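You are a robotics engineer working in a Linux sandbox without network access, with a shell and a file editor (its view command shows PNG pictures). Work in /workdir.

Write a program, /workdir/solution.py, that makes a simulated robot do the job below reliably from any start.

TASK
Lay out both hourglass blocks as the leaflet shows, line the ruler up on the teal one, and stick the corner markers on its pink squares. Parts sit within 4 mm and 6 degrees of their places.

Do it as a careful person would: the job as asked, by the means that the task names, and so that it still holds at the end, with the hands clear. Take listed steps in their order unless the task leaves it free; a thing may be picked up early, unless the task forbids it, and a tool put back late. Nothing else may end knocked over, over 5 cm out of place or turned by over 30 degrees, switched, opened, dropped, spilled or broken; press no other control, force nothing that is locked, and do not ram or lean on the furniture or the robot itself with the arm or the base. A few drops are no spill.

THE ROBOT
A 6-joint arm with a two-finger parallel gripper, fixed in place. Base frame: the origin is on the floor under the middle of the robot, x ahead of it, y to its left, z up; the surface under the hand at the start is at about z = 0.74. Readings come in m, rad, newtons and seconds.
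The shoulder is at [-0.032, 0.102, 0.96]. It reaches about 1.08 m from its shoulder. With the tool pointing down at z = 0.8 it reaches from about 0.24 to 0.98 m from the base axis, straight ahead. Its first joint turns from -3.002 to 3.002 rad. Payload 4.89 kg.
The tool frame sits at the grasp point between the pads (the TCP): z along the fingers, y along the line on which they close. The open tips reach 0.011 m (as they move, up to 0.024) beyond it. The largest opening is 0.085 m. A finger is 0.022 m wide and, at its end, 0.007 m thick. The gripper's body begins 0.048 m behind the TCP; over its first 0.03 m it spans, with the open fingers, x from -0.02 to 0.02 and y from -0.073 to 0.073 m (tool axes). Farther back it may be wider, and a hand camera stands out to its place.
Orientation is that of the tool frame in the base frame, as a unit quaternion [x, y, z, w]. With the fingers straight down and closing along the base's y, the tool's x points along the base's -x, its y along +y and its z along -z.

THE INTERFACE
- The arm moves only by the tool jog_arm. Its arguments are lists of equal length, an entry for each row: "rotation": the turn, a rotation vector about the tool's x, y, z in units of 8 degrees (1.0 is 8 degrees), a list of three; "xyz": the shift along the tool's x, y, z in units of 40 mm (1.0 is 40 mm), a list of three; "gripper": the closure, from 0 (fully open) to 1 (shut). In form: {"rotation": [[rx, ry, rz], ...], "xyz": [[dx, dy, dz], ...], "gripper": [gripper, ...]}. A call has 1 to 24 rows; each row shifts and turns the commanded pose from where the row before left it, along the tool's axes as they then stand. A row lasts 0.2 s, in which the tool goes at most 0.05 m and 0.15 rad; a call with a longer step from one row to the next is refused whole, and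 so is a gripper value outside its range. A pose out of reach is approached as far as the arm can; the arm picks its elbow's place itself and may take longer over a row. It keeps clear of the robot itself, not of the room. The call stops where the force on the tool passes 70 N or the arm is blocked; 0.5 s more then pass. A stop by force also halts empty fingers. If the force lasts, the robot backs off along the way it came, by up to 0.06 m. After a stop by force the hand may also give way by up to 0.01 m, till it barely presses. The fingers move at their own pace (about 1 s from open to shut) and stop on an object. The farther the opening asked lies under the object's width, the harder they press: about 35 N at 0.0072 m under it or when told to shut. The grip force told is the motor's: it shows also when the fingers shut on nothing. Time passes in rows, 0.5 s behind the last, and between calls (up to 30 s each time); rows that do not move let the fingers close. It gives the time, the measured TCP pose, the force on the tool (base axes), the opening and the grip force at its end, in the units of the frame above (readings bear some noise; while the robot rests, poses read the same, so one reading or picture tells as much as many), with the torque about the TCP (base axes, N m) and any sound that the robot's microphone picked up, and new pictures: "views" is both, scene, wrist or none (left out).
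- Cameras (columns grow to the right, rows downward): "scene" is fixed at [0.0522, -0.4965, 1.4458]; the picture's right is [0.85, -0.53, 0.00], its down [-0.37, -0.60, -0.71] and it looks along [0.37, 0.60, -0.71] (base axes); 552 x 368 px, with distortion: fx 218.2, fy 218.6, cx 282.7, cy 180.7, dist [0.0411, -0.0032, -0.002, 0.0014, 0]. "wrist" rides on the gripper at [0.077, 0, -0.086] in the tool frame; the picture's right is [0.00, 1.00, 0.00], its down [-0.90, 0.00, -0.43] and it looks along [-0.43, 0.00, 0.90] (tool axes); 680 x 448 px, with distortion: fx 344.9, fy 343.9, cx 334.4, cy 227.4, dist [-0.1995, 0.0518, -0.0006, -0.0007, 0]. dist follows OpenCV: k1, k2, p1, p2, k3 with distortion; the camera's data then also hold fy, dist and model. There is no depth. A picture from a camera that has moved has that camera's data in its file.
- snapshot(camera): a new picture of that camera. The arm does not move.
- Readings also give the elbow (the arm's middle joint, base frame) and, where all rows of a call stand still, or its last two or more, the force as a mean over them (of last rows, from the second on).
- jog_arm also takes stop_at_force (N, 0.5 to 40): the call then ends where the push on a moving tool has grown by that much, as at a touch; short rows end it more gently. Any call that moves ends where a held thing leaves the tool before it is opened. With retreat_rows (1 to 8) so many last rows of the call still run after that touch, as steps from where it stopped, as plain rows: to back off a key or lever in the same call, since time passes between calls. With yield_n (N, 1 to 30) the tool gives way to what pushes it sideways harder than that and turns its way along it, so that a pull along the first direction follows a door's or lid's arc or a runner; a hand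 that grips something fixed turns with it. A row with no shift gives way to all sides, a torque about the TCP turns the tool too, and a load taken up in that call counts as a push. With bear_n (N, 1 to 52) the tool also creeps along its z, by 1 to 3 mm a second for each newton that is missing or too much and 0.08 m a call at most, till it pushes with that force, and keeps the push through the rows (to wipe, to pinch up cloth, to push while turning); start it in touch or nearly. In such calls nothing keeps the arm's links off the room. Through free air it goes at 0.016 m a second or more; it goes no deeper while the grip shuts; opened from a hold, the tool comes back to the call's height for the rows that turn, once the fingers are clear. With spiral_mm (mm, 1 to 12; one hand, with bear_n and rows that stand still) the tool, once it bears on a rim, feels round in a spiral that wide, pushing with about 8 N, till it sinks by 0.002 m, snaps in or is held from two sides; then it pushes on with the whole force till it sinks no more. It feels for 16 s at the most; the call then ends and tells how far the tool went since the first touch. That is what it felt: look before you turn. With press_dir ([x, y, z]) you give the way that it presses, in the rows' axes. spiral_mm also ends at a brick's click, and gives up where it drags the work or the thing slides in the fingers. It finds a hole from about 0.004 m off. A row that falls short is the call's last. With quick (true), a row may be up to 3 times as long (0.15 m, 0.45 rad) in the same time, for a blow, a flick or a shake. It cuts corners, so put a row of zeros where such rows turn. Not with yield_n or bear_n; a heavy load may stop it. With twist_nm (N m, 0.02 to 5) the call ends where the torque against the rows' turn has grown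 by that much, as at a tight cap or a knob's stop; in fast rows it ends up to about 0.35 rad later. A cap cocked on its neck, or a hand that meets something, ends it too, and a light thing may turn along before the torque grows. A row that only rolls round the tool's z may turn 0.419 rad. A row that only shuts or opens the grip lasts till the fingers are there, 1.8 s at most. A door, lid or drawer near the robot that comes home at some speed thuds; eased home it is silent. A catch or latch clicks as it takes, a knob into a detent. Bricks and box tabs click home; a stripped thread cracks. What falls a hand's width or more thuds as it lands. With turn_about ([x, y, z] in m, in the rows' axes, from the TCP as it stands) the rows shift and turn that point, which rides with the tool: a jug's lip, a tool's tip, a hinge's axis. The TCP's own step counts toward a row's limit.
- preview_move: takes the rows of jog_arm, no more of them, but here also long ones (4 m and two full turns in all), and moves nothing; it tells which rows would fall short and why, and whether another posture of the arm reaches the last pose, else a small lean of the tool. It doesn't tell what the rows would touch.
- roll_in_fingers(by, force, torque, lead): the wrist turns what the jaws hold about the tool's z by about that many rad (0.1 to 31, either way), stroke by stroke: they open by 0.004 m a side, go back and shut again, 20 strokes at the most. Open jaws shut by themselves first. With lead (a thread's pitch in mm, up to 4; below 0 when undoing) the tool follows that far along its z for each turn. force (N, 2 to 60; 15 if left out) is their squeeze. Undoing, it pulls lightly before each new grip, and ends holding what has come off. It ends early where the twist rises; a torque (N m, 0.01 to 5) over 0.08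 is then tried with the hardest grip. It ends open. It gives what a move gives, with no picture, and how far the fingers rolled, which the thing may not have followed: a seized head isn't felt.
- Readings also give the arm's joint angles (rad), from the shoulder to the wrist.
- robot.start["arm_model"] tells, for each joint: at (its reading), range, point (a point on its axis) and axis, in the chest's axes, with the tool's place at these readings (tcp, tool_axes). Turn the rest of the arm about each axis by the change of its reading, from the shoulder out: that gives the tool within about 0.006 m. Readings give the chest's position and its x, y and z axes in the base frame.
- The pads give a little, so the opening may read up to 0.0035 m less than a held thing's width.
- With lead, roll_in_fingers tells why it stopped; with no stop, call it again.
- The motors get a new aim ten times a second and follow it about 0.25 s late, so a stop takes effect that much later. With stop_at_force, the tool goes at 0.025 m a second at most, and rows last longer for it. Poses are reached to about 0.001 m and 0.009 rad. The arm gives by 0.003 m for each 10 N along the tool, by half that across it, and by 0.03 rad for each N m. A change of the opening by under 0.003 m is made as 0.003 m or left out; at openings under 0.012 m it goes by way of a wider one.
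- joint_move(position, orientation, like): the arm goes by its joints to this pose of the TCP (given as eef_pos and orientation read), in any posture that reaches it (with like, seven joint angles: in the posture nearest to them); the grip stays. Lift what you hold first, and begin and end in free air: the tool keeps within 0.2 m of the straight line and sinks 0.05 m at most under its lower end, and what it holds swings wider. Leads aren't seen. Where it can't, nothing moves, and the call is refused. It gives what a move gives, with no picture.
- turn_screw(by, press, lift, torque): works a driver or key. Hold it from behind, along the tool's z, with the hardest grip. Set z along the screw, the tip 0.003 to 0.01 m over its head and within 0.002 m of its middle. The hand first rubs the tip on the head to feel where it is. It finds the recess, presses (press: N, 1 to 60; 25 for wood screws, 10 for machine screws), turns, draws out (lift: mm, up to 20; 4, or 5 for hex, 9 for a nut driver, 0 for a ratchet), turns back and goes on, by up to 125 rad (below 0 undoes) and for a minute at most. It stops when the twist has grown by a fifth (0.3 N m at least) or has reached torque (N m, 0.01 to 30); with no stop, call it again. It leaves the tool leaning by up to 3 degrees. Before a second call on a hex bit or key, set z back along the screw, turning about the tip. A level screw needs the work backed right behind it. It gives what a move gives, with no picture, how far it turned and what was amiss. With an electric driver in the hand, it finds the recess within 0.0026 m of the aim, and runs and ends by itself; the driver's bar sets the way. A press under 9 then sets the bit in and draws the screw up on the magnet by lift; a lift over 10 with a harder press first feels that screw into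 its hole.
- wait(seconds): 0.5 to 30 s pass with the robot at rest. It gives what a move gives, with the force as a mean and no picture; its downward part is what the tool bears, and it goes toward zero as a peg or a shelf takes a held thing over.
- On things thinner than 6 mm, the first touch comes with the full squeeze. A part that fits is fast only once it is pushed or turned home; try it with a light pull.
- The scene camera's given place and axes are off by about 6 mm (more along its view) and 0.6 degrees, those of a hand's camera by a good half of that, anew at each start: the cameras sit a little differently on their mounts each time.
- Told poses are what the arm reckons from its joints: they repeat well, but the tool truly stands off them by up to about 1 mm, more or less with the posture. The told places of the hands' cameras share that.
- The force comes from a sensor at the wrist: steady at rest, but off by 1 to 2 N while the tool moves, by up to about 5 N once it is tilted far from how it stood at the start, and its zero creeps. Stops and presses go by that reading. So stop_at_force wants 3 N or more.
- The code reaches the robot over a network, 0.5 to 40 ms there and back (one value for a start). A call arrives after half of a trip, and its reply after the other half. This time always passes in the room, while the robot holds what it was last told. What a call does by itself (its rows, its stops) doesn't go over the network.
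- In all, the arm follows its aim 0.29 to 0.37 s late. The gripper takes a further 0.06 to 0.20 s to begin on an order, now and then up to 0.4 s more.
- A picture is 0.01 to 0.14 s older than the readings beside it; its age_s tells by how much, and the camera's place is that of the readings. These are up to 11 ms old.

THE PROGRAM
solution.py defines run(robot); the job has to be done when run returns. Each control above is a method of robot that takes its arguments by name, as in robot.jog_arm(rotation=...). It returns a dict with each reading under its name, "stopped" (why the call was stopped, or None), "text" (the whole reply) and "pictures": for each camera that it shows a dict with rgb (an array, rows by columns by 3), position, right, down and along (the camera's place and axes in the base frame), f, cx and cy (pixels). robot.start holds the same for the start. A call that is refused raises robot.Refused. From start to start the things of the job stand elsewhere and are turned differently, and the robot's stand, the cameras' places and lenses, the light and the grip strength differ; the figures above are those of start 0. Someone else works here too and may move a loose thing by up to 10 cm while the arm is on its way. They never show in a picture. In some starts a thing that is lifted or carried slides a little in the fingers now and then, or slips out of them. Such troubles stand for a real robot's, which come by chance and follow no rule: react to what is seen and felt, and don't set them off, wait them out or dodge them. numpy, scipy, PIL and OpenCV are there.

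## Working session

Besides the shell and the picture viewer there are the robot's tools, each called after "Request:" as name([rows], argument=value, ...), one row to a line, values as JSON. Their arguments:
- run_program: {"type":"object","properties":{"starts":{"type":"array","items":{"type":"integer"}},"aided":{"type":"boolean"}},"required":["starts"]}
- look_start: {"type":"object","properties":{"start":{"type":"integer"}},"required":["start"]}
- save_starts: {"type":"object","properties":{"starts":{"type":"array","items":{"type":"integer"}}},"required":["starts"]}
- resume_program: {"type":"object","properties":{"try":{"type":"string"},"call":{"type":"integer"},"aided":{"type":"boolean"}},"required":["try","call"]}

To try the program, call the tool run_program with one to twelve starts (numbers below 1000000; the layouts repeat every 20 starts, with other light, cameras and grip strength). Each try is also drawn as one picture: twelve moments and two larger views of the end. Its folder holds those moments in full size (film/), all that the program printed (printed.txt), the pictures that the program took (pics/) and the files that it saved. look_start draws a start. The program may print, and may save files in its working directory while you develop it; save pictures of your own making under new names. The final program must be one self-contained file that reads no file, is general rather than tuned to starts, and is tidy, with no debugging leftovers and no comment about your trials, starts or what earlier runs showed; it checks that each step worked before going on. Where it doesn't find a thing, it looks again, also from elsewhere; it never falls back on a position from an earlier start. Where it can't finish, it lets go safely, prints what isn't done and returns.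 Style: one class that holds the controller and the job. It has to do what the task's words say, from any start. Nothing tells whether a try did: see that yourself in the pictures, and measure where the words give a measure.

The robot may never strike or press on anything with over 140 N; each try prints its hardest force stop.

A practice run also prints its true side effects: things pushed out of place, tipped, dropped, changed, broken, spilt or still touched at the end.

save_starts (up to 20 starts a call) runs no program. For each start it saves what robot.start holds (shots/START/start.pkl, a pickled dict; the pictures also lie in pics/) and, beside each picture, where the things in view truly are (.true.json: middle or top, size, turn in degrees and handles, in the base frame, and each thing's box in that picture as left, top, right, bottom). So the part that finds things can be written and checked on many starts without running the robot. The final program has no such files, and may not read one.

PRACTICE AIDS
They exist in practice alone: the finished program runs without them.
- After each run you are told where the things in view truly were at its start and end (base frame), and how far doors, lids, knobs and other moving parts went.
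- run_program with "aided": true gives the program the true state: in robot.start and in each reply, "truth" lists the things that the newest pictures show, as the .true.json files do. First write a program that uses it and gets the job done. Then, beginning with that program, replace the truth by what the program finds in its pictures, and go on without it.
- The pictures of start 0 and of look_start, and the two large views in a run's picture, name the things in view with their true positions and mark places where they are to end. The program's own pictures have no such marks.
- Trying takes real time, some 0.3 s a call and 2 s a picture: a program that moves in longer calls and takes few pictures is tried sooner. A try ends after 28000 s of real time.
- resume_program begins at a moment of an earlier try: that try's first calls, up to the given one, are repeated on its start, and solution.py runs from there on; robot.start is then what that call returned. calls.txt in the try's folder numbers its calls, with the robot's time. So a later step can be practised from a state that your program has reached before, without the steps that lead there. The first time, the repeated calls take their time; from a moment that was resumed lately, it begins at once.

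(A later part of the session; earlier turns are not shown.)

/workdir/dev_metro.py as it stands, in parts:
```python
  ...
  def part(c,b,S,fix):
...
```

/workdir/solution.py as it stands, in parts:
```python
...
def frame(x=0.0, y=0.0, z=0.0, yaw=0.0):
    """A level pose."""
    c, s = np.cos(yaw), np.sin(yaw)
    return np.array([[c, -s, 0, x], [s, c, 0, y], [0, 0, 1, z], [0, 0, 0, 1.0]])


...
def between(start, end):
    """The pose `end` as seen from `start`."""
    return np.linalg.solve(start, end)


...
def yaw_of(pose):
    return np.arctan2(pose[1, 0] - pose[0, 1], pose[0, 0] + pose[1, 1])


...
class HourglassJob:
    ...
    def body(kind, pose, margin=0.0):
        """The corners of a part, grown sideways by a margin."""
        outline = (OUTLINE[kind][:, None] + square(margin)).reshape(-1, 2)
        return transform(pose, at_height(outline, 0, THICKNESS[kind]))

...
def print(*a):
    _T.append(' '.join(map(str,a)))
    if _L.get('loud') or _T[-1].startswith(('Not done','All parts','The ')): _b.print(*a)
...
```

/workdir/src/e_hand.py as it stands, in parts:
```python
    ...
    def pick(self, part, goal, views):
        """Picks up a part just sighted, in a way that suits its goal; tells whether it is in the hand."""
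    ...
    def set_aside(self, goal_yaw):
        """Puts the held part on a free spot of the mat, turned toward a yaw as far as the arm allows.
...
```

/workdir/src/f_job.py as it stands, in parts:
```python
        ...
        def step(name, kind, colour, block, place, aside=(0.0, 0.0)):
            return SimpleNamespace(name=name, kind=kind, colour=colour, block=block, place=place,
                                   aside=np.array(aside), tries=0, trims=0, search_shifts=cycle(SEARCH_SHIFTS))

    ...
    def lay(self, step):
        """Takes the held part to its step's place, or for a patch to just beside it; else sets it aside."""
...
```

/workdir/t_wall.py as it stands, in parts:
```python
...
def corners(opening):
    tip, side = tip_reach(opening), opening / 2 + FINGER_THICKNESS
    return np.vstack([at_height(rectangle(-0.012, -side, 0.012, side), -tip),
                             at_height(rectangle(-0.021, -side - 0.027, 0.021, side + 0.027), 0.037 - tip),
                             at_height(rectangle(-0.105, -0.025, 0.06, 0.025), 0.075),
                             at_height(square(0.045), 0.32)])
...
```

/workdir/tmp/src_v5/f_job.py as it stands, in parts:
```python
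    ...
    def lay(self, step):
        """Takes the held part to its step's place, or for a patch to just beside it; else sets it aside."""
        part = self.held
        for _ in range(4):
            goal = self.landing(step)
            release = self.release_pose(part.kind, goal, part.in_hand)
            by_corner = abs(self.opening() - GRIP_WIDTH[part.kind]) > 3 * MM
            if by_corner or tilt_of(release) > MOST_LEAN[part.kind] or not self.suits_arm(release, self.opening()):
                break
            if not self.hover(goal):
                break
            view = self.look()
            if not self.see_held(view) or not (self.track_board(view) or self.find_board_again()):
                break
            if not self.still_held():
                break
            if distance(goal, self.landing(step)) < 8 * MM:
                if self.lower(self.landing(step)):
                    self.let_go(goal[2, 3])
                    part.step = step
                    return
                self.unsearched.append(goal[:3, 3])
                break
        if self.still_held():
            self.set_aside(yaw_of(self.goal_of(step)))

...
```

```bash
cd /workdir && cat src/d_world.py && sed -n 1,140p src/c_vision.py
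```

```text
    # ------------------------------------------------------------------ the board

    def board_guesses(self):
        """Where the scene camera sees something dark of the board's size, with its front toward the robot."""
        view = self.view_of(self.robot.start["pictures"]["scene"], on_hand=False)
        area = frame(0.55, 0.0, DESK_HEIGHT + MAT_THICKNESS + BOARD_THICKNESS)
        rim = np.linspace(BOARD, np.roll(BOARD, -1, axis=0), 8).reshape(-1, 2)
        guesses = []
        for pose in self.matches(view, self.shapes["rim"], area, (0.4, 0.7), 5 * MM,
                                 np.arange(0, 180, 3) * DEG, 12, 0.25):
            inside, outside = (self.colour_at(view, transform(pose, at_height(rim * scale, 0))) for scale in (0.7, 1.3))
            if inside is not None and outside is not None and inside[0] < 0.7 * outside[0]:
                facing_away = pose[:2, 1] @ (pose[:2, 3] - self.base_axis) < 0
                guesses.append(pose @ frame(yaw=np.pi * facing_away))
        return guesses[:3]

    def board_in(self, view, area, half_size, yaws, height_spread=0.0):
        """The board's pose in a picture, or None."""
        shape, best, best_support = self.shapes["board"], None, 0.55
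        for guess in self.matches(view, shape, area, half_size, 3 * MM, yaws, 4, 0.08):
            pose = self.fit([view], shape, guess, (0.01, 0.01, height_spread, 0, 0, 0.05), (8, 6, 4, 2, 2))
            support = self.support(view, shape, pose)
            if support > best_support and self.drawn(view, shape, pose)[2].sum() > 100:
                best, best_support = pose, support
        return best

    def find_board(self):
        """Looks where the scene camera points to, and failing that round the front of the robot."""
        height = DESK_HEIGHT + MAT_THICKNESS + BOARD_THICKNESS
        sweep = [frame(*self.base_axis, height, bearing * DEG) @ frame(x=reach, yaw=-np.pi / 2)
                 for reach, bearing in (*product((0.55, 0.7), (30, 0, 60)), (0.55, -30))]
        for guess in self.board_guesses() + sweep:
            pose = self.looking_at(guess[:3, 3], yaw_of(guess) + np.pi / 2, 0.46)
            if abs(self.wrist_turn(pose)) < WRIST_LIMIT and self.reachable(pose):
                self.travel(pose, pose[2, 3])
                view = self.look()
                self.board = self.board_in(view, guess, (0.25, 0.2), np.arange(0, 360, 2) * DEG, 0.01)
                if self.board is not None:
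                    return view
        return None

    def calibrate(self, first_view):
        """Looks at the board from several sides to learn how the hand's camera sits; tells whether that worked."""
        views = [first_view]
        for yaw, pitch, roll, gap in ((0, -15, 0, 0.26), (0, 10, 20, 0.24), (80, 10, 0, 0.24),
                                      (-80, 10, 0, 0.24), (0, 10, -20, 0.24)):
            pose = self.looking_at(self.board[:3, 3], yaw_of(self.board) + (90 + yaw) * DEG, gap,
                                   pitch * DEG, roll * DEG)
            if self.can_look_from(pose) and self.move(pose):
                views.append(self.look())
        return len(views) > 3 and self.fit_mount(views)

    def fit_mount(self, views):
        """Fits the camera's mounting and the board's pose to views of the board; tells whether they all agree."""
        shape = self.shapes["board"]
        sightings = [self.board_in(view, self.board, (0.04, 0.04), np.arange(-3, 4) * DEG, 0.01) for view in views]
        pose = self.fit(views, shape, self.board, (0.01, 0.01, 0.01, 0.002, 0.002, 0.05), (10, 6, 4, 2, 2),
                        mount_spread=(0.004, 0.004, 0.006, 0.01, 0.01, 0.01),
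                        sightings=[self.board if seen is None else seen for seen in sightings])
        if min(self.support(view, shape, pose) for view in views) > 0.7:
            self.board = levelled(pose)
            return True
        self.mount = np.eye(4)
        return False

    def track_board(self, view):
        """Updates the board's pose, and that of what is laid on it, from a picture; tells whether it shows there."""
        shape = self.shapes["board"]
        held = [self.cover(self.held.kind, view.hand @ self.held.in_hand)] if self.held else []
        uncovered = self.behind(view, held + [self.cover(part.kind, part.pose) for part in self.parts])
        pose = self.fit([uncovered], shape, self.board, FLAT, (6, 4, 2, 2))
        if self.support(uncovered, shape, pose) < 0.6 or self.drawn(uncovered, shape, pose)[2].sum() < 60:
            pose = self.board_in(self.behind(view, held), self.board, (0.13, 0.13), np.arange(-45, 46, 1.5) * DEG)
            if pose is None:
                return False
        for part in self.parts:
            if part.step:
                part.pose = pose @ between(self.board, part.pose)
        self.board = pose
        return True

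    def find_board_again(self):
        """Looks for the board from higher up, after it has gone from the close view."""
        for across, along in ((0, -0.03), (0, -0.15), (-0.15, -0.05), (0.15, -0.05)):
            place = transform(self.board, (across, along, 0))
            if self.track_board(self.look_at(place, yaw_of(self.mat) + np.pi / 2, 0.38)):
                return True
        return False

    # ------------------------------------------------------------------ the parts

    @staticmethod
    def body(kind, pose, margin=0.0):
        """The corners of a part, grown sideways by a margin."""
        outline = (OUTLINE[kind][:, None] + square(margin)).reshape(-1, 2)
        return transform(pose, at_height(outline, 0, THICKNESS[kind]))

    def cover(self, kind, pose):
        """The corners of what can't be seen through in a part, with a margin; of the ruler, that is its knob."""
        if kind == "ruler":
            return transform(pose, at_height(square(13 * MM, *KNOB), 0, KNOB_TOP))
        return self.body(kind, pose, 2.5 * MM)

    def others(self, part):
        return [other for other in self.parts if other is not part]

    def obstacles(self, parts):
        """The corners of the mat, the board and the given parts, on all of which a finger could land."""
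        fixed = [transform(self.mat, at_height(rectangle(*MAT), 0)), transform(self.board, at_height(BOARD, 0))]
        fixed += [transform(self.board, at_height(rectangle(*fence), FENCE_HEIGHT)) for fence in FENCES]
        return (fixed + [self.body(part.kind, part.pose) for part in parts]
                + [self.cover(part.kind, part.pose) for part in parts if part.kind == "ruler"])

    def headroom(self, face, parts):
        """The least height of a flat face above the desk and above all that lies under it."""
        slope = np.linalg.lstsq(face[:, :2] - face[0, :2], face[:, 2] - face[0, 2], rcond=None)[0]
        heights = [face[0, 2] + (shared(face, other) - face[0, :2]) @ slope - other[:, 2].max()
                   for other in self.obstacles(parts)]
        return np.concatenate([face[:, 2] - (self.mat[2, 3] - MAT_THICKNESS), *heights]).min()

    def clearance(self, part, pose):
        """How far the middle of a part's underside would be above the desk, the boards, the ruler and what is laid."""
        solid = [other for other in self.others(part) if other.step or other.kind == "ruler"]
        return self.headroom(transform(pose, at_height(OUTLINE[part.kind] / 2, 0)), solid)

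    def settled(self, part, pose):
        """The pose laid flat on what is under it."""
        level = frame(*transform(pose, UP * THICKNESS[part.kind])[:2], pose[2, 3], yaw_of(pose))
        return frame(z=-self.clearance(part, level)) @ level

    def meets_ruler(self, corners, parts):
        """Whether a ruler among the parts lies over or under an area."""
        return any(overlap(corners, self.body(part.kind, part.pose)) for part in parts if part.kind == "ruler")

    def is_mirage(self, view, part, pose):
        """Whether an outline is only made of print and glare: it reaches into things, or the ruler's lines cross it."""
        inside = self.scaled_outline(part.kind, pose, 0.2, 0.35, 0.5)
        lines = np.linalg.norm(self.sample(view.field, self.project(view, inside)), axis=1).mean()
        return self.clearance(part, pose) < -2.7 * MM or lines > 0.2 and self.meets_ruler(inside, self.others(part))

    def twin_of(self, view, seen):
        """The known part, if any, that a sighting shows again."""
        def apart(part):
            tops = np.array([transform(p.pose, UP * THICKNESS[p.kind]) for p in (part, seen)])
            scale = np.linalg.norm(tops[1] - self.camera(view)[:3, 3]) / view.focal[0]
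            return np.linalg.norm(np.subtract(*self.project(view, tops))) * scale

        return next((part for part in self.parts if (part.kind, part.colour) == (seen.kind, seen.colour)
                     and (part.kind == "ruler" or apart(part) < 15 * MM)), None)

    def is_on_print(self, seen):
        """Whether a sighting lies on the board or the ruler, whose printed lines can look like a part."""
        body = self.body(seen.kind, seen.pose)
        return overlap(body, transform(self.board, at_height(BOARD, 0))) or self.meets_ruler(body, self.parts)

    def is_marker_side(self, seen):
        """Whether what looks like an upended marker is the side of a known one that lies or leans there."""
        return seen.kind == "upended" and any(distance(part.pose, seen.pose) < 15 * MM for part in self.parts
                                              if part.kind == "marker" and not self.failures_at(part))

    def forget(self, part):
        self.parts = self.others(part)

    def scan(self, place, gap):
        """Looks at a place on the desk and notes the parts round it, on the mat or on top of the blocks.

        What print can mimic counts only if a second view shows it too.
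        """
        area = frame(*place[:2], self.mat[2, 3], yaw_of(self.mat))
        target = area[:3, 3], yaw_of(area) + np.pi / 2, gap
        views, areas = [self.look_at(*target)], [(area, (0.58 * gap, 0.5 * gap))]
        if any(part.step for part in self.parts) and distance(area, self.board) < 0.3:
            areas.insert(0, (self.board @ frame(z=THICKNESS["patch"]), BOARD[2]))
        for kind, (area, half_size) in product(["ruler", "patch", "marker"] + ["upended"] * self.marker_fell, areas):
            for seen in self.parts_in(views[0], kind, area, half_size):
                twin, (x, y) = self.twin_of(views[0], seen), between(self.mat, seen.pose)[:2, 3]
                doubtful = kind == "upended" or kind != "ruler" and self.is_on_print(seen)
                if twin and twin.step is None and not doubtful and seen.support > twin.support - 0.05:
                    twin.pose, twin.support = seen.pose, seen.support
                if twin or y < DESK_FRONT - 0.01 or abs(x) < LEAFLET_HALF and y > 0.15 or self.is_marker_side(seen):
                    continue
                if doubtful:
                    if len(views) == 1:
                        views.append(self.look_at(*target, rolls=(15 * DEG, -15 * DEG)))
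                    seen.pose = self.locate(views, seen)
                if seen.pose is not None and not self.twin_of(views[0], seen):
                    self.parts.append(seen)

    def survey(self, wanted=None):
        """Looks the desk over for loose parts; then again from nearer, till the wanted step has a promising one."""
        self.parts = [part for part in self.parts if part.step]
        for place in OVERVIEWS:
            self.scan(transform(self.mat, (*place, 0)), 0.47)
        if wanted is not None:
            area = self.mat @ frame(*next(wanted.search_shifts))
            for place in CLOSE_VIEWS:
                if any(self.failures_at(part) == 0 for part in self.spares(wanted)):
                    return
                self.scan(transform(area, (*place, 0)), 0.3)

    def spares(self, step):
        kinds = ("marker", "upended") if step.kind == "marker" else (step.kind,)
        return [p for p in self.parts if p.step is None and p.kind in kinds and p.colour == step.colour]

    def failures_at(self, part):
        """How often picking has failed where a part lies."""
        return sum(kind == part.kind and distance(pose, part.pose) < 20 * MM for kind, pose in self.failures)

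    def free_spot(self, part):
        """The nearest level place on the mat that has room for a part and for the fingers round it."""
        cell = 5 * MM
        xs, ys = np.arange(MAT[0], MAT[2], cell), np.arange(MAT[1], MAT[3], cell)
        free = np.zeros((len(ys), len(xs)), np.uint8)
        free[1:-1, 1:-1] = 1
        for corners in self.obstacles(self.others(part))[1:]:
            cells = (transform(np.linalg.inv(self.mat), corners)[:, :2] - MAT[:2]) / cell
            cv2.fillConvexPoly(free, cv2.convexHull(cells.round().astype(np.int32)), 0)
        places = transform(self.mat, np.dstack([*np.meshgrid(xs, ys), np.zeros(free.shape)]))
        reach = np.linalg.norm(places[..., :2] - self.base_axis, axis=2)
        room = cv2.distanceTransform(free, cv2.DIST_L2, 5) * cell * ((reach > 0.34) & (reach < 0.88))
        needed = {"patch": 0.065, "marker": 0.04, "upended": 0.11, "ruler": 0.11}[part.kind]
        merit = np.minimum(room, needed) - 0.01 * np.linalg.norm(places - part.pose[:3, 3], axis=2)
        return places[np.unravel_index(np.argmax(merit), merit.shape)]

    # ------------------------------------------------------------------ shapes

    @staticmethod
    def shape(lines, spacing):
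        """Sample points along lines given as (from, to, kind, side).

        Kind is 0 for an edge, 1 for a bright line and -1 for a dark one. A line with a side shows
        only from that side.
        """
        rows = []
        for index, (start, end, kind, side) in enumerate(lines):
            start, end = np.array(start, float), np.array(end, float)
            length = np.linalg.norm(end - start)
            for share in np.linspace(0, 1, max(2, int(length / spacing)) + 4)[2:-2]:
                rows.append([*(start + share * (end - start)), *((end - start) / length), *side, kind, index])
        rows = np.array(rows)
        return SimpleNamespace(points=rows[:, :3], tangents=rows[:, 3:6], sides=rows[:, 6:9],
                               kinds=rows[:, 9], lines=rows[:, 10].astype(int))

    @staticmethod
    def ring(outline, z, kind=0, outside_only=False):
        """The lines round an anticlockwise outline."""
        return [((*a, z), (*b, z), kind, (b[1] - a[1], a[0] - b[0], 0) if outside_only else (0, 0, 0))
                for a, b in zip(outline, np.roll(outline, -1, axis=0))]

    def kit_shapes(self):
        """What the cameras see of each thing. A part's first lines run round its top."""
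        anywhere = (0, 0, 0)
        rim = self.ring(BOARD, 0)
        board = list(rim)
        for x, y in BLOCK_CENTRES:
            corners = at_height(square(BLOCK / 2, x, y), 0)
            board += [(corners[i], corners[j], 1, anywhere) for i, j in ((0, 1), (1, 2), (0, 2), (1, 3))]
        board += [((x * MM, -0.08, 0), (x * MM, 0.068, 0), 1, anywhere) for x in (-20.4, 132.0, 157.4)]
        board += [((-0.16, y * MM, 0), (0.16, y * MM, 0), 1, anywhere) for y in (-57.0, -82.4)]
        for fence in FENCES:
            for top, foot in zip(self.ring(rectangle(*fence), FENCE_HEIGHT, outside_only=True),
                                 self.ring(rectangle(*fence), 0, outside_only=True)):
                if np.linalg.norm(top[3]) > BLOCK / 2:
                    board += [foot, (*top[:3], -np.array(top[3]))]
        ruler = [line for x, y in PINK_SQUARES for line in self.ring(square(PINK_HALF, x, y), 0, -1)]
        for inches in range(1, 6):
            offset, end = inches * INCH - RULER_HALF, RULER_HALF if inches < 5 else INCH
            ruler += [((offset, RULER_HALF if inches < 5 else 2 * INCH, 0), (offset, -end, 0), -1, anywhere),
                      ((-RULER_HALF if inches < 5 else -2 * INCH, -offset, 0), (end, -offset, 0), -1, anywhere)]
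        ruler.append(((-RULER_HALF, RULER_HALF, 0), (0, 0, 0), -1, anywhere))

        def prism(kind, spacing):
            top, foot = self.ring(OUTLINE[kind], THICKNESS[kind]), self.ring(OUTLINE[kind], 0, outside_only=True)
            return self.shape(top + foot, spacing)

        return {"rim": self.shape(rim, 6 * MM), "board": self.shape(board, 5 * MM), "ruler": self.shape(ruler, 3 * MM),
                "patch": prism("patch", 2.5 * MM), "marker": prism("marker", 1.2 * MM),
                "upended": prism("upended", 1.2 * MM)}

    # ------------------------------------------------------------------ pictures

    def view_of(self, picture, on_hand=True):
        """A picture with its camera's data and a mask of what the hand hides."""
        axes = np.stack([picture["right"], picture["down"], picture["along"]], axis=1)
        told = twist(picture["position"], Rotation.from_matrix(axes).as_rotvec())
        rgb = np.asarray(picture["rgb"], np.float32)
        view = SimpleNamespace(
            rgb=rgb, told=told, on_hand=on_hand, hand=self.hand(), field=self.edge_field(rgb),
            focal=np.array([picture["f"], picture.get("fy", picture["f"])]),
            centre=np.array([picture["cx"], picture["cy"]]), lens=picture.get("dist", np.zeros(5)),
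            hidden=np.zeros(rgb.shape[:2], np.uint8))
        if on_hand:
            inner, tip = self.opening() / 2, tip_reach(self.opening())
            for side in (-1, 1):
                for half_x, near, far, back, front in ((0.013, -0.001, 0.010, 0.04, -0.001),
                                                       (0.015, 0.006, 0.02, 0.05, 0.012),
                                                       (0.021, -0.008, 0.035, 0.07, 0.037)):
                    outline = rectangle(-half_x, side * (inner + near), half_x, side * (inner + far))
                    self.hide(view, view.hidden, transform(view.hand, at_height(outline, back - tip, front - tip)))
            view.hidden[-16:] = 1
        return view

    def camera(self, view):
        return view.told @ self.mount if view.on_hand else view.told

    def project(self, view, points, camera=None):
        """The pixels at which points appear; far off the picture for points outside the lens's field."""
        camera = self.camera(view) if camera is None else camera
        local = (points - camera[:3, 3]) @ camera[:3, :3]
        depth = np.maximum(local[..., 2], 1e-3)
        x, y = local[..., 0] / depth, local[..., 1] / depth
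        k1, k2, p1, p2, k3 = view.lens
        r2 = np.minimum(x * x + y * y, 4.0)
        scale = 1 + r2 * (k1 + r2 * (k2 + r2 * k3))
        pixels = np.stack([x * scale + 2 * p1 * x * y + p2 * (r2 + 2 * x * x),
                           y * scale + p1 * (r2 + 2 * y * y) + 2 * p2 * x * y], axis=-1)
        return np.clip(pixels * view.focal + view.centre, -3000, 3000)

    def hide(self, view, mask, corners):
        """Marks in the mask what a convex body covers."""
        pairs = np.linspace(corners[:, None], corners[None], 5).reshape(-1, 3)
        cv2.fillConvexPoly(mask, cv2.convexHull(self.project(view, pairs).round().astype(np.int32)), 1)

    def behind(self, view, bodies):
        """The same view with what the bodies cover masked too."""
        masked = SimpleNamespace(**vars(view))
        masked.hidden = view.hidden.copy()
        for corners in bodies:
            self.hide(view, masked.hidden, corners)
        return masked

    @staticmethod
    def sample(image, pixels, border=0):
        """An image's values at an array of pixels."""
        grid = pixels.reshape(len(pixels), -1, 2).astype(np.float32)
        values = cv2.remap(image, grid, None, cv2.INTER_LINEAR, borderValue=border)
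        return values.reshape(pixels.shape[:-1] + image.shape[2:])

    def in_sight(self, view, pixels, margin=3):
        height, width = view.hidden.shape
        inside = np.all((pixels > margin) & (pixels < (width - 1 - margin, height - 1 - margin)), axis=-1)
        return inside & (self.sample(view.hidden, pixels) == 0)

    @staticmethod
    def edge_field(rgb):
        """Each pixel's edge direction, its angle doubled, at a length that saturates with contrast."""
        image = cv2.GaussianBlur(np.log(rgb + 20), (0, 0), 0.8)
        dx, dy = (cv2.Sobel(image, cv2.CV_32F, *order, scale=1 / 8) for order in ((1, 0), (0, 1)))
        xx, yy, xy = (dx * dx).sum(axis=2), (dy * dy).sum(axis=2), (dx * dy).sum(axis=2)
        field = np.dstack([yy - xx, -2 * xy]) / (xx + yy + 0.04 ** 2)[..., None]
        return cv2.GaussianBlur(field, (0, 0), 0.8)

    @staticmethod
    def doubled(directions):
        x, y = directions[:, 0], directions[:, 1]
        return np.stack([x * x - y * y, 2 * x * y], axis=1).astype(np.float32)

    def drawn(self, view, shape, pose):
        """A shape's points in a picture: pixels, line directions and which of them can be seen."""
        points = transform(pose, shape.points)
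        pixels = self.project(view, points)
        directions = self.project(view, transform(pose, shape.points + shape.tangents * MM)) - pixels
        directions /= np.linalg.norm(directions, axis=1, keepdims=True) + 1e-9
        facing = np.sum((shape.sides @ pose[:3, :3].T) * (self.camera(view)[:3, 3] - points), axis=1) >= 0
```

```bash
cd /workdir && cat src/e_hand.py
```

```text
    # ------------------------------------------------------------------ picking

    def finger_room(self, hand, width, gap, but=None):
        """How far the fingertips stay above everything, both at a grip and opened by `gap` a side."""
        tips = [at_height(rectangle(-half, side * opening / 2, half, side * (opening / 2 + thickness)),
                          height - tip_reach(opening))
                for opening in (width, width + 2 * gap) for side in (-1, 1)
                for half, thickness, height in FINGER_TIERS]
        return min(self.headroom(transform(hand, tip), self.others(but)) for tip in tips)

    def grip_on(self, part, choice):
        """The hand's pose for gripping a part as low as the fingertips can go, and how far they had to rise for it."""
        grip = part.pose @ choice.spot @ twist(turn=(0, choice.lean, 0)) @ frame(z=tip_reach(choice.width))
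        rise = max(0.0, 1.2 * MM - self.finger_room(grip, choice.width, choice.gap, part)) / grip[2, 2]
        return grip @ frame(z=rise), rise - 5 * MM * abs(choice.lean)

    def release_pose(self, kind, goal, in_hand):
        """The hand's pose that puts a held part at a goal; a marker goes whichever way round suits the wrist."""
        turns = np.arange(4 if kind == "marker" else 1) * np.pi / 2
        return min((goal @ frame(yaw=turn) @ np.linalg.inv(in_hand) for turn in turns),
                   key=lambda pose: abs(self.wrist_turn(pose)))

    def suits_arm(self, hand, opening):
        return abs(self.wrist_turn(hand)) < WRIST_LIMIT and self.intrusion(hand, opening) < 20 * MM

    @staticmethod
    def grip_spots(kind):
        """Where on a part the fingertips can go, each with the width gripped there.

        The ruler is taken by its knob, a marker by its sides or corners, and an upended one by its ends.
        A patch is taken by its apex and long side or, just to get it out of a tight place, across one
        of its sharp corners.
        """
        if kind == "upended":
            return [(frame(z=8 * MM, yaw=turn * DEG), GRIP_WIDTH[kind]) for turn in (90, -90)]
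        turns = np.linspace(0, 2 * np.pi, {"patch": 2, "marker": 16, "ruler": 8}[kind], endpoint=False)
        if kind == "ruler":
            return [(frame(*KNOB, 12 * MM, turn), GRIP_WIDTH[kind]) for turn in turns]
        widths = GRIP_WIDTH[kind] * (abs(np.cos(turns)) + abs(np.sin(turns)))
        spots = [(frame(z=1.5 * MM, yaw=turn), width) for turn, width in zip(turns, widths)]
        if kind == "patch":
            corners = (frame(*PATCH_CORNERS[0], 1.5 * MM, -22.5 * DEG), frame(*PATCH_CORNERS[2], 1.5 * MM, 202.5 * DEG))
            spots += [(corner @ frame(x=depth - FINGER_HALF_WIDTH, yaw=turn), 2 * depth * np.tan(22.5 * DEG))
                      for corner, depth, turn in product(corners, (58 * MM, 36 * MM), turns)]
        return spots

    def grip_cost(self, part, choice, goal):
        """How awkward a way to grip a part is, and to put it at its goal; infinite if there is no room for it."""
        (grip, rise), opening = self.grip_on(part, choice), choice.width + 2 * choice.gap
        if rise > MOST_RISE[part.kind] or not self.suits_arm(grip, opening):
            return np.inf
        release = self.release_pose(part.kind, goal, between(grip, part.pose))
        regrip = choice.width < GRIP_WIDTH[part.kind] - MM or not self.suits_arm(release, choice.width)
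        cramped = (8 * MM - choice.gap + abs(choice.offset) + 2 * abs(choice.width - GRIP_WIDTH[part.kind])
                   + 4 * max(0.0, rise) + 4 * self.intrusion(grip, opening))
        return ((self.wrist_turn(grip) ** 2 + self.wrist_turn(release) ** 2) / 5 + 20 * regrip
                + cramped / (3 * MM) + 10 * abs(choice.lean) + 12 * abs(grip[2, 1]))

    def grip_choices(self, part, goal):
        """The ways to grip a part for which the fingers and the wrist have room, the best first.

        The hand may lean about the closing line, to stand upright on a leaning part or to gain reach.
        """
        fits = np.array([(8, 0), (5, 0), (3, 0)] + [(4, -7), (4, 7)] * (part.kind == "marker")) * MM
        for_reach, choices = np.array([0, -15, 15] + [-24, 24] * (part.kind == "ruler")) * DEG, []
        for spot, width in self.grip_spots(part.kind):
            slope = (part.pose @ spot)[2]
            leans = np.arctan2(slope[0], slope[2]) + for_reach
            for lean in (0.0, *leans[abs(leans) > 4 * DEG]):
                options = [SimpleNamespace(spot=spot @ frame(x=offset), lean=lean, width=width, gap=gap, offset=offset)
                           for gap, offset in fits]
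                for option in options:
                    option.cost = self.grip_cost(part, option, goal)
                choices.append(min(options, key=lambda option: option.cost))
        return sorted((choice for choice in choices if choice.cost < np.inf), key=lambda choice: choice.cost)

    def first_in_reach(self, part, choices):
        """The first choice that the arm can reach with some way to spare overhead, or None."""
        for choice in choices:
            grip = self.grip_on(part, choice)[0]
            above = grip @ frame(z=24 * MM)
            if self.reachable(raised(above, self.travel_height() + 0.04), above, grip):
                return choice
        return None

    def sight(self, part):
        """Looks at a part from two sides and updates its pose; the pictures, or None if it isn't there."""
        place = transform(part.pose, (*KNOB, 0) if part.kind == "ruler" else (0, 0, 0))
        gap = {"patch": 0.2, "marker": 0.17, "upended": 0.17, "ruler": 0.24}[part.kind]
        side = 20 * DEG * (-1) ** self.failures_at(part)
        views = [self.look_at(place, self.arm_heading(place), gap)]
        roll = np.arcsin(views[0].hand[2, 1])
        views.append(self.look_at(place, self.arm_heading(place), gap, (roll + side, roll - side)))
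        pose = self.locate(views, part)
        if pose is None:
            self.failures.append((part.kind, part.pose))
            self.forget(part)
            self.unsearched.append(place)
            return None
        part.pose = pose
        return views

    def pick(self, part, goal, views):
        """Picks up a part just sighted, in a way that suits its goal; tells whether it is in the hand."""
        kind, shape = part.kind, self.shapes[part.kind]
        choices = self.grip_choices(part, goal)
        choice = self.first_in_reach(part, choices[self.failures_at(part) % (len(choices) + 1):])
        self.failures.append((kind, part.pose))
        if choice is None:
            if kind == "patch" and not self.slide_clear(part):
                self.nudge(part)
            return False
        self.asked_opening = choice.width + 2 * choice.gap
        if not self.travel(self.grip_on(part, choice)[0] @ frame(z=24 * MM), self.travel_height()):
            return False
        views = [*views, self.look()]
        pose = self.fit(views, shape, part.pose, ANY_WAY if tilt_of(part.pose) > 0.1 * DEG else FLAT)
        if self.support(views[-1], shape, pose, slack=2.2) < 0.45:
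            return False
        part.pose = pose
        grip, rise = self.grip_on(part, choice)
        above = KNOB_TOP - 8 * MM if kind == "ruler" else 10 * MM
        if rise > MOST_RISE[kind] + 0.5 * MM or not self.move_exactly(grip @ frame(z=above), 0.01):
            return False
        self.move(self.aim @ frame(z=-above), 3 * MM, stop_at_force=5)
        if between(grip, self.hand())[2, 3] < 2.5 * MM:
            narrowest = min(choice.width, GRIP_WIDTH[kind])
            self.set_opening(narrowest - 5 * MM)
            if narrowest - 3 * MM < self.opening() < choice.width + 3 * MM:
                self.failures.pop()
                self.hold(part)
                self.move(frame(z=0.025) @ self.aim, 0.01)
                return self.still_held()
            self.set_opening(choice.width + 2 * choice.gap)
        self.move(self.aim @ frame(z=0.03), 0.015)
        return False

    def hold(self, part):
        """Notes how a part sits in the fingers. Where they lie flat on a marker's sides, they have turned it square."""
        self.forget(part)
        self.held, part.step, part.in_hand = part, None, between(self.hand(), part.pose)
        if part.kind == "marker":
            yaw = yaw_of(part.in_hand)
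            askew = wrap(yaw, np.pi / 2) if self.opening() > GRIP_WIDTH["marker"] + 1.5 * MM else 0.0
            part.in_hand = part.in_hand @ frame(yaw=askew - yaw)

    def still_held(self):
        """Whether the fingers still press on the part; if not, the place under them has to be searched."""
        if self.held and self.opening() < self.asked_opening + 1.5 * MM:
            print(f"The {self.held.kind} slipped out of the fingers.")
            self.marker_fell |= self.held.kind == "marker"
            self.held = None
            self.unsearched.append(self.hand()[:3, 3])
        return self.held is not None

    def see_held(self, view):
        """Updates how the part sits in the fingers; tells whether the picture shows it there."""
        part, shape = self.held, self.shapes[self.held.kind]

        def support(pose):
            return self.support(view, shape, pose, "patch" if part.kind == "patch" else None)

        spread = {"patch": (0.004, 0.002, 0.002, 0.02, 0.08, 0.02), "marker": (0.0003, 0, 0.0008, 0, 0.01, 0),
                  "ruler": (0.004, 0.002, 0.002, 0.02, 0.08, 0.05)}[part.kind]
        pose = self.fit([view], shape, view.hand @ part.in_hand, spread, (6, 4, 2, 2))
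        if support(pose) < 0.75 and part.kind != "marker":
            grip = twist(-UP * tip_reach(GRIP_WIDTH[part.kind]))
            slid = [view.hand @ grip @ twist(UP * drop, (0, pitch, 0)) @ frame(yaw=yaw) @ between(grip, part.in_hand)
                    for drop in (0, -3 * MM) for pitch in np.arange(-24, 25, 4) * DEG
                    for yaw in (np.arange(-15, 16, 1.5) * DEG if part.kind == "ruler" else (0,))]
            pose = max(pose, self.search([view], shape, slid, 12 * MM, spread), key=support)
        if support(pose) < 0.4:
            return False
        # A part can only have slid downward; a rise is an error along the line of sight.
        seen = between(view.hand, pose)
        sight = seen[:3, 3] - CAMERA_PLACE
        part.in_hand = twist(sight * min(0.0, part.in_hand[2, 3] - seen[2, 3]) / sight[2]) @ seen
        return True

    # ------------------------------------------------------------------ putting down

    def hover(self, goal):
        """Carries the held part to a little above a goal; tells whether it got there."""
        pose = frame(z=0.024) @ self.release_pose(self.held.kind, goal, self.held.in_hand)
        arrived = self.travel(pose, self.travel_height())
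        return self.still_held() and arrived

    def lower(self, goal):
        """Lowers the held part onto a goal; tells whether it got there with nothing in its way."""
        release = self.release_pose(self.held.kind, goal, self.held.in_hand)
        if self.move_exactly(frame(z=11 * MM) @ release, 0.01):
            press = 1.5 * MM if self.held.kind == "marker" else 2.5 * MM
            self.move(frame(z=-11 * MM - press) @ self.aim, 2 * MM, stop_at_force=3)
        return self.still_held() and self.hand()[2, 3] < release[2, 3] + 3 * MM

    def let_go(self, height):
        """Opens the fingers from a part that rests at a height, and draws the hand back."""
        part, self.held = self.held, None
        landed = self.hand() @ part.in_hand
        part.pose = frame(landed[0, 3], landed[1, 3], height, yaw_of(landed))
        self.parts.append(part)
        self.set_opening(self.opening() + 5 * MM)
        self.move(frame(z=0.03) @ self.aim, 0.01)

    def set_aside(self, goal_yaw):
        """Puts the held part on a free spot of the mat, turned toward a yaw as far as the arm allows.

        A part that hangs askew, or an upended one, is put on its lowest edge and falls flat from there.
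        """
        part = self.held
        if part.kind == "upended" or tilt_of(part.in_hand) > MOST_LEAN[part.kind]:
            hand = twist(turn=(0, TIPPING_LEAN * (part.kind == "upended"), 0))
            corners = self.body(part.kind, hand @ part.in_hand)
            part.in_hand = between(hand, frame(*(hand @ part.in_hand)[:2, 3], corners[:, 2].min(), yaw_of(part.in_hand)))
        part.pose = self.hand() @ part.in_hand
        spot = self.free_spot(part)

        def suits(goal):
            release = self.release_pose(part.kind, goal, part.in_hand)
            return self.suits_arm(release, self.opening()) and self.reachable(release)

        goals = [frame(*spot, goal_yaw + turn * DEG) for turn in (0, 30, -30, 60, -60, 90, -90, 135, -135, 180)]
        goal = next(filter(suits, goals), goals[0])
        self.hover(goal)
        if self.held:
            self.lower(goal)
        if self.held:
            self.let_go(goal[2, 3])

    def slide(self, part, shift):
        """Slides a patch over the board, the shut fingers pressing lightly on it; tells whether that went well."""
        top = self.scaled_outline(part.kind, part.pose, 1).mean(axis=0)
        touch = frame(*top[:2], top[2] + tip_reach(0), self.arm_heading(top))
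        self.asked_opening = 0.0
        if not self.travel(frame(z=12 * MM) @ touch, self.travel_height()):
            return False
        self.move(frame(z=-3 * MM) @ touch, 2 * MM, stop_at_force=3)
        start, pressing = self.hand(), bool(self.state["stopped"]) and self.hand()[2, 3] < touch[2, 3] + 3 * MM
        for rests in (3, 1, 1):
            left = shift - (self.hand()[:2, 3] - start[:2, 3])
            if not pressing or np.linalg.norm(left) < 0.5 * MM:
                break
            self.follow([self.aim] * rests + self.route(self.aim, frame(*left) @ self.aim, 2 * MM), bear_n=4)
            pressing = not self.state["stopped"]
            self.aim[2, 3] = self.hand()[2, 3] - 1.5 * MM * pressing
        part.pose = frame(*(self.hand()[:2, 3] - start[:2, 3])) @ part.pose
        self.move(frame(z=0.025) @ self.aim, 0.01)
        return pressing

    def slide_clear(self, part):
        """Slides a patch on the board to the nearest place where it can be gripped; tells whether that was done."""
        underside, start = at_height(PATCH_CORNERS * 0.95, 0), part.pose
        if abs(start[2, 3] - self.board[2, 3]) > MM:
            return False
        for reach, way in product((0.014, 0.026, 0.04), yaw_of(self.board) + np.arange(0, 360, 22.5) * DEG):
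            shift = reach * np.array([np.cos(way), np.sin(way)])
            stages = [frame(*shift * share) @ start for share in (0.3, 0.6, 1.0)]
            if all(abs(self.headroom(transform(stage, underside), self.others(part))) < MM for stage in stages):
                part.pose = stages[-1]
                roomy = self.is_on_board(part) and self.grip_choices(part, part.pose)
                part.pose = start
                if roomy:
                    return self.slide(part, shift)
        return False

    def nudge(self, part):
        """Pushes a patch along what hems its long side in, toward the board's front or its nearer end."""
        behind_board = between(part.pose, self.board @ frame(y=0.2))
        for side in np.array([1, -1]) * np.sign(behind_board[0, 3]):
            places = transform(levelled(part.pose), [(side * x, -0.01, tip_reach(0) + 2 * MM) for x in (0.048, -0.025)])
            start, end = (frame(*place, self.arm_heading(places[0])) for place in places)
            if all(self.finger_room(pose, 0, 0, part) > MM and self.suits_arm(pose, 0) for pose in (start, end)):
                self.asked_opening = 0.0
                if self.travel(frame(z=0.015) @ start, self.travel_height()):
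                    if self.move(start, 3 * MM, stop_at_force=4):
                        self.move(end, 4 * MM, stop_at_force=4)
                    self.move(frame(z=0.03) @ self.aim, 0.01)
                self.forget(part)
                self.unsearched.append(places[1])
                return
```

```bash
cd /workdir && cat src/f_job.py
```

```text
    # ------------------------------------------------------------------ the job

    @staticmethod
    def leaflet_steps():
        """Every part's place in the board's frame, in the leaflet's order."""
        def step(name, kind, colour, block, place, aside=(0.0, 0.0)):
            return SimpleNamespace(name=name, kind=kind, colour=colour, block=block, place=place,
                                   aside=np.array(aside), tries=0, trims=0, search_shifts=cycle(SEARCH_SHIFTS))

        steps = [step(f"the {colour} {side} patch of block {block + 1}", "patch", colour, block,
                      frame(*BLOCK_CENTRES[block], yaw=turn) @ frame(y=PATCH_FROM_CENTRE), aside)
                 for block, colours in enumerate(BLOCK_COLOURS) for colour, (side, turn, aside) in zip(colours, SIDES)]
        overhang = RULER_HALF - BLOCK / 2
        ruler = frame(*BLOCK_CENTRES[1]) @ frame(overhang, -overhang, THICKNESS["patch"])
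        steps.append(step("the ruler", "ruler", "pink", 1, ruler))
        return steps + [step(f"corner marker {number + 1}", "marker", "white", 1, frame(x, y, THICKNESS["ruler"]))
                        for number, (x, y) in enumerate(PINK_SQUARES)]

    def part_of(self, step):
        return next((part for part in self.parts if part.step is step), None)

    def goal_of(self, step):
        """Where a step's part belongs now. A marker's place rides on the ruler."""
        if step.kind != "marker":
            return self.board @ step.place
        ruler_step = next(other for other in self.steps if other.kind == "ruler")
        ruler = self.part_of(ruler_step)
        return (ruler.pose if ruler else self.goal_of(ruler_step)) @ step.place

    def is_near(self, part, step, limits):
        """Whether a part lies within a distance and an angle of a step's place."""
        error = between(self.goal_of(step), part.pose)
        turn = wrap(yaw_of(error), np.pi / 2 if step.kind == "marker" else 2 * np.pi)
        return (part.kind == step.kind and np.linalg.norm(error[:2, 3]) < limits[0] and abs(turn) < limits[1]
                and abs(error[2, 3]) < 2 * MM and tilt_of(error) < 2 * DEG)

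    def laid_over(self, step):
        """The parts of later steps that lie higher on a step's block."""
        height = self.goal_of(step)[2, 3] + 2 * MM
        return [part for part in self.parts if part.step and part.step.block == step.block and part.pose[2, 3] > height]

    def is_done(self, step, at_last=False):
        """Whether a step's part is in its place: closely so, as long as that is easy to improve."""
        part, settled = self.part_of(step), at_last or step.trims >= 3 or self.laid_over(step)
        return bool(part) and self.is_near(part, step, ALLOWED if settled else GOOD[step.kind])

    def inspect(self, block):
        """Looks at a block from above and measures the board and all that has been laid there."""
        def view_block():
            place = transform(self.board, (*BLOCK_CENTRES[block], 0))
            return self.look_at(place, yaw_of(self.board) + np.pi / 2, 0.21)

        before, view = self.board, view_block()
        if not self.track_board(view) or distance(before, self.board) > 0.015:
            if distance(before, self.board) == 0 and not self.find_board_again():
                return
            view = view_block()
            self.track_board(view)
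        for step in self.steps:
            part = self.part_of(step)
            if part and step.block == block:
                self.measure(view, part)

    def measure(self, view, part):
        """Updates a laid part's pose from a picture; if it isn't there, its place has to be searched."""
        shape = self.shapes[part.kind]
        higher = [other for other in self.parts if other.pose[2, 3] > part.pose[2, 3] + 2 * MM]
        view = self.behind(view, [self.cover(p.kind, p.pose) for p in higher + [part] * (part.kind == "ruler")])
        pose = self.fit([view], shape, levelled(part.pose), FLAT)
        if self.support(view, shape, pose) < 0.7:
            other = self.search([view], shape, self.variants(part.kind, levelled(part.pose)), 12 * MM, FLAT)
            pose = max(pose, other, key=lambda p: self.support(view, shape, p))
        # The ruler tints a patch under it and blurs its edges, so there only a clear shift is believed.
        veiled = self.meets_ruler(self.scaled_outline(part.kind, pose, 0.1), higher)
        wrong_colour = part.kind == "patch" and not veiled and self.colour_of(view, "patch", pose) != part.colour
        if wrong_colour or self.support(view, shape, pose) < 0.45:
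            self.forget(part)
            self.unsearched.append(part.pose[:3, 3])
        elif not veiled or distance(pose, part.pose) > 1.8 * MM:
            part.pose = pose

    def lay(self, step):
        """Takes the held part to its step's place, or for a patch to just beside it; else sets it aside."""
        part = self.held
        for _ in range(4 * (part.kind == step.kind)):
            goal = self.landing(step)
            release = self.release_pose(part.kind, goal, part.in_hand)
            by_corner = abs(self.opening() - GRIP_WIDTH[part.kind]) > 3 * MM
            if by_corner or tilt_of(release) > MOST_LEAN[part.kind] or not self.suits_arm(release, self.opening()):
                break
            if not self.hover(goal):
                break
            view = self.look()
            if not self.see_held(view) or not (self.track_board(view) or self.find_board_again()):
                break
            if not self.still_held():
                break
            if distance(goal, self.landing(step)) < 8 * MM:
                if self.lower(self.landing(step)):
                    self.let_go(goal[2, 3])
                    part.step = step
                    return
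                self.unsearched.append(goal[:3, 3])
                break
        if self.still_held():
            self.set_aside(yaw_of(self.goal_of(step)))

    def landing(self, step):
        """Where the held part is set down: as near its place as leaves room for the fingers."""
        goal = self.goal_of(step)
        for share in (1.0, 1.2, 1.4):
            landing = frame(*(self.board[:2, :2] @ step.aside * share)) @ goal
            release = self.release_pose(step.kind, landing, self.held.in_hand)
            if self.finger_room(release, GRIP_WIDTH[step.kind], 3.5 * MM) > -1.5 * MM:
                break
        return landing

    def choose(self, step):
        """The most promising loose part for a step, looked for anew if there is none."""
        if all(self.failures_at(part) > 1 for part in self.spares(step)):
            self.survey(step)
        goal = self.goal_of(step)
        return min(self.spares(step), default=None,
                   key=lambda part: 5 * (self.failures_at(part) + distance(part.pose, goal) - 2 * part.support)
                   - 20 * self.is_on_board(part) + min((c.cost for c in self.grip_choices(part, goal)), default=40))

    def is_on_board(self, part):
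        return overlap(self.body(part.kind, part.pose), transform(self.board, at_height(BOARD * 0.92, 0)))

    def in_the_way(self, step, part):
        """The topmost of what has to go before a step: strays on the board, and later parts on top of its own."""
        strays = [p for p in self.parts if p.step is None and self.is_on_board(p) and self.failures_at(p) < 3]
        topmost = max(strays + self.laid_over(step), key=lambda p: p.pose[2, 3], default=None)
        return None if topmost is part else topmost

    def clear_away(self, part):
        views = self.sight(part)
        if views and self.is_on_board(part) and self.pick(part, levelled(part.pose), views):
            self.set_aside(yaw_of(part.pose))

    def work_on(self, step):
        """One go at bringing a step nearer to done."""
        part, goal = self.part_of(step) or self.choose(step), self.goal_of(step)
        if part is None:
            step.tries += 3
        elif self.in_the_way(step, part):
            self.clear_away(self.in_the_way(step, part))
        elif part.step and part.kind == "patch" and self.is_near(part, step, SLIDING):
            step.trims += distance(part.pose, goal) < 5 * MM
            if not self.slide(part, goal[:2, 3] - part.pose[:2, 3]):
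                part.step = None
        else:
            was_laid, part.step = bool(part.step), None
            step.trims += was_laid
            self.asked_opening = GRIP_WIDTH[step.kind] + 16 * MM
            views, near_enough = self.sight(part), SLIDING if step.kind == "patch" else GOOD[step.kind]
            if views and not was_laid and self.is_near(part, step, near_enough):
                part.step = step
            elif views and self.pick(part, goal, views):
                self.lay(step)
        while self.unsearched:
            self.scan(self.unsearched.pop(), 0.3)
        if self.part_of(step):
            self.inspect(step.block)

    def do_steps(self):
        """Works on the first step that isn't done, till a last look at both blocks finds none."""
        checked = False
        while True:
            step = next((step for step in self.steps if not self.is_done(step)), None)
            if step is None and checked or step is not None and step.tries >= 20:
                return
            checked = step is None
            if checked:
                for block in range(len(BLOCK_CENTRES)):
                    self.inspect(block)
            else:
                step.tries += 1
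                self.work_on(step)

    def get_ready(self):
        """Finds the board, calibrates the hand's camera on it and lists the loose parts.

        The mat's place follows from the board's in the first picture, before anyone can have shifted that.
        """
        first_view = None
        for _ in range(3):
            view = self.find_board()
            if view is not None and first_view is None:
                first_view, self.mat = view, self.board @ frame(z=-BOARD_THICKNESS)
            if view is not None and self.calibrate(view):
                guess = frame(*self.mat[:2, 3], self.board[2, 3], yaw_of(self.mat))
                board = self.fit([first_view], self.shapes["board"], guess, FLAT, (10, 6, 4, 2, 2))
                self.mat = board @ frame(z=-BOARD_THICKNESS)
                self.survey()
                return True
        return False

    def withdraw(self):
        """Puts down whatever is still held and takes the open hand up and away from the work."""
        if self.still_held():
            self.set_aside(yaw_of(self.hand() @ self.held.in_hand))
        self.asked_opening = FULL_OPENING
        if self.mat is not None:
            self.travel(self.mat @ frame(0, -0.08, 0.25, np.pi / 2), self.mat[2, 3] + 0.15)

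    def run(self):
        try:
            if self.get_ready():
                self.do_steps()
            else:
                print("The layout board wasn't found.")
        except self.robot.Refused as refusal:
            print(f"The robot refused a move: {refusal}")
        self.withdraw()
        left = [step.name for step in self.steps if not self.is_done(step, at_last=True)]
        print("Not done: " + ", ".join(left) + "." if left else "All parts are in their places.")


def run(robot):
    HourglassJob(robot).run()
```

```bash
cd /workdir && python3 - <<'EOF'
import re
p='src/e_hand.py'
s=open(p).read()
old="""            corners = self.body(part.kind, hand @ part.in_hand)
            part.in_hand = between(hand, frame(*(hand @ part.in_hand)[:2, 3], corners[:, 2].min(), yaw_of(part.in_hand)))
"""
new="""            hanging = hand @ part.in_hand
            lowest = self.body(part.kind, hanging)[:, 2].min()
            part.in_hand = between(hand, frame(*hanging[:2, 3], lowest, yaw_of(part.in_hand)))
"""
assert s.count(old)==1
open(p,'w').write(s.replace(old,new))
p='src/f_job.py'
s=open(p).read()
old="""        for _ in range(4 * (part.kind == step.kind)):
"""
new="""        for _ in range(4):
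"""
assert s.count(old)==1
s=s.replace(old,new)
old="""            elif views and self.pick(part, goal, views):
                self.lay(step)
"""
new="""            elif views and self.pick(part, goal, views):
                if part.kind == "upended":
                    self.set_aside(yaw_of(goal))
                else:
                    self.lay(step)
"""
assert s.count(old)==1
s=s.replace(old,new)
open(p,'w').write(s)
EOF
python3 build.py && awk 'length>120{print FILENAME": "FNR": "length}' solution.py; python3 -m pyflakes solution.py 2>&1 | head; python3 -c "
import ast,re
src=open('solution.py').read()
t=ast.parse(src)
names=[n.name for c in t.body if isinstance(c,ast.ClassDef) for n in c.body if isinstance(n,ast.FunctionDef)]+[n.name for n in t.body if isinstance(n,ast.FunctionDef)]
consts=[x.id for n in t.body if isinstance(n,ast.Assign) for x in n.targets]
print([n for n in names+consts if len(re.findall(r'\b'+n+r'\b',src))<2])
print([c.name for c in t.body if isinstance(c,ast.ClassDef)], len(src.splitlines()))
"; grep -n "open(\|pickle\|truth\|import" solution.py; rm -rf tmp/src_v6; cp -r src tmp/src_v6; cat t_paste.py
```

```text
python3.13: No module named pyflakes
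['__init__']
['HourglassJob'] 1455
10:from itertools import cycle, product
11:from types import SimpleNamespace
13:import cv2
14:import numpy as np
15:from scipy.spatial.transform import Rotation
"""true errors from compact pasted truth: lines 'start: B x y yaw; w x y yaw; ...' in mm/deg"""
import sys
from t_truth import *
N={'B':'layout','w':'white patch','n':'navy patch','t':'teal patch','R':'ruler','m':'white marker'}
for line in sys.stdin:
    if ':' not in line: continue
    s,r=line.split(':'); T=[]
    for e in r.split(';'):
        k,x,y,a=e.split(); T.append(dict(name=N[k],centre=[int(x)/1000,int(y)/1000,0],yaw=float(a)))
    E=errors(T); print(s,'max %.1f mm %.0f deg'%tuple(E[:,:2].max(0)),E[:,0].round(1).tolist())
```

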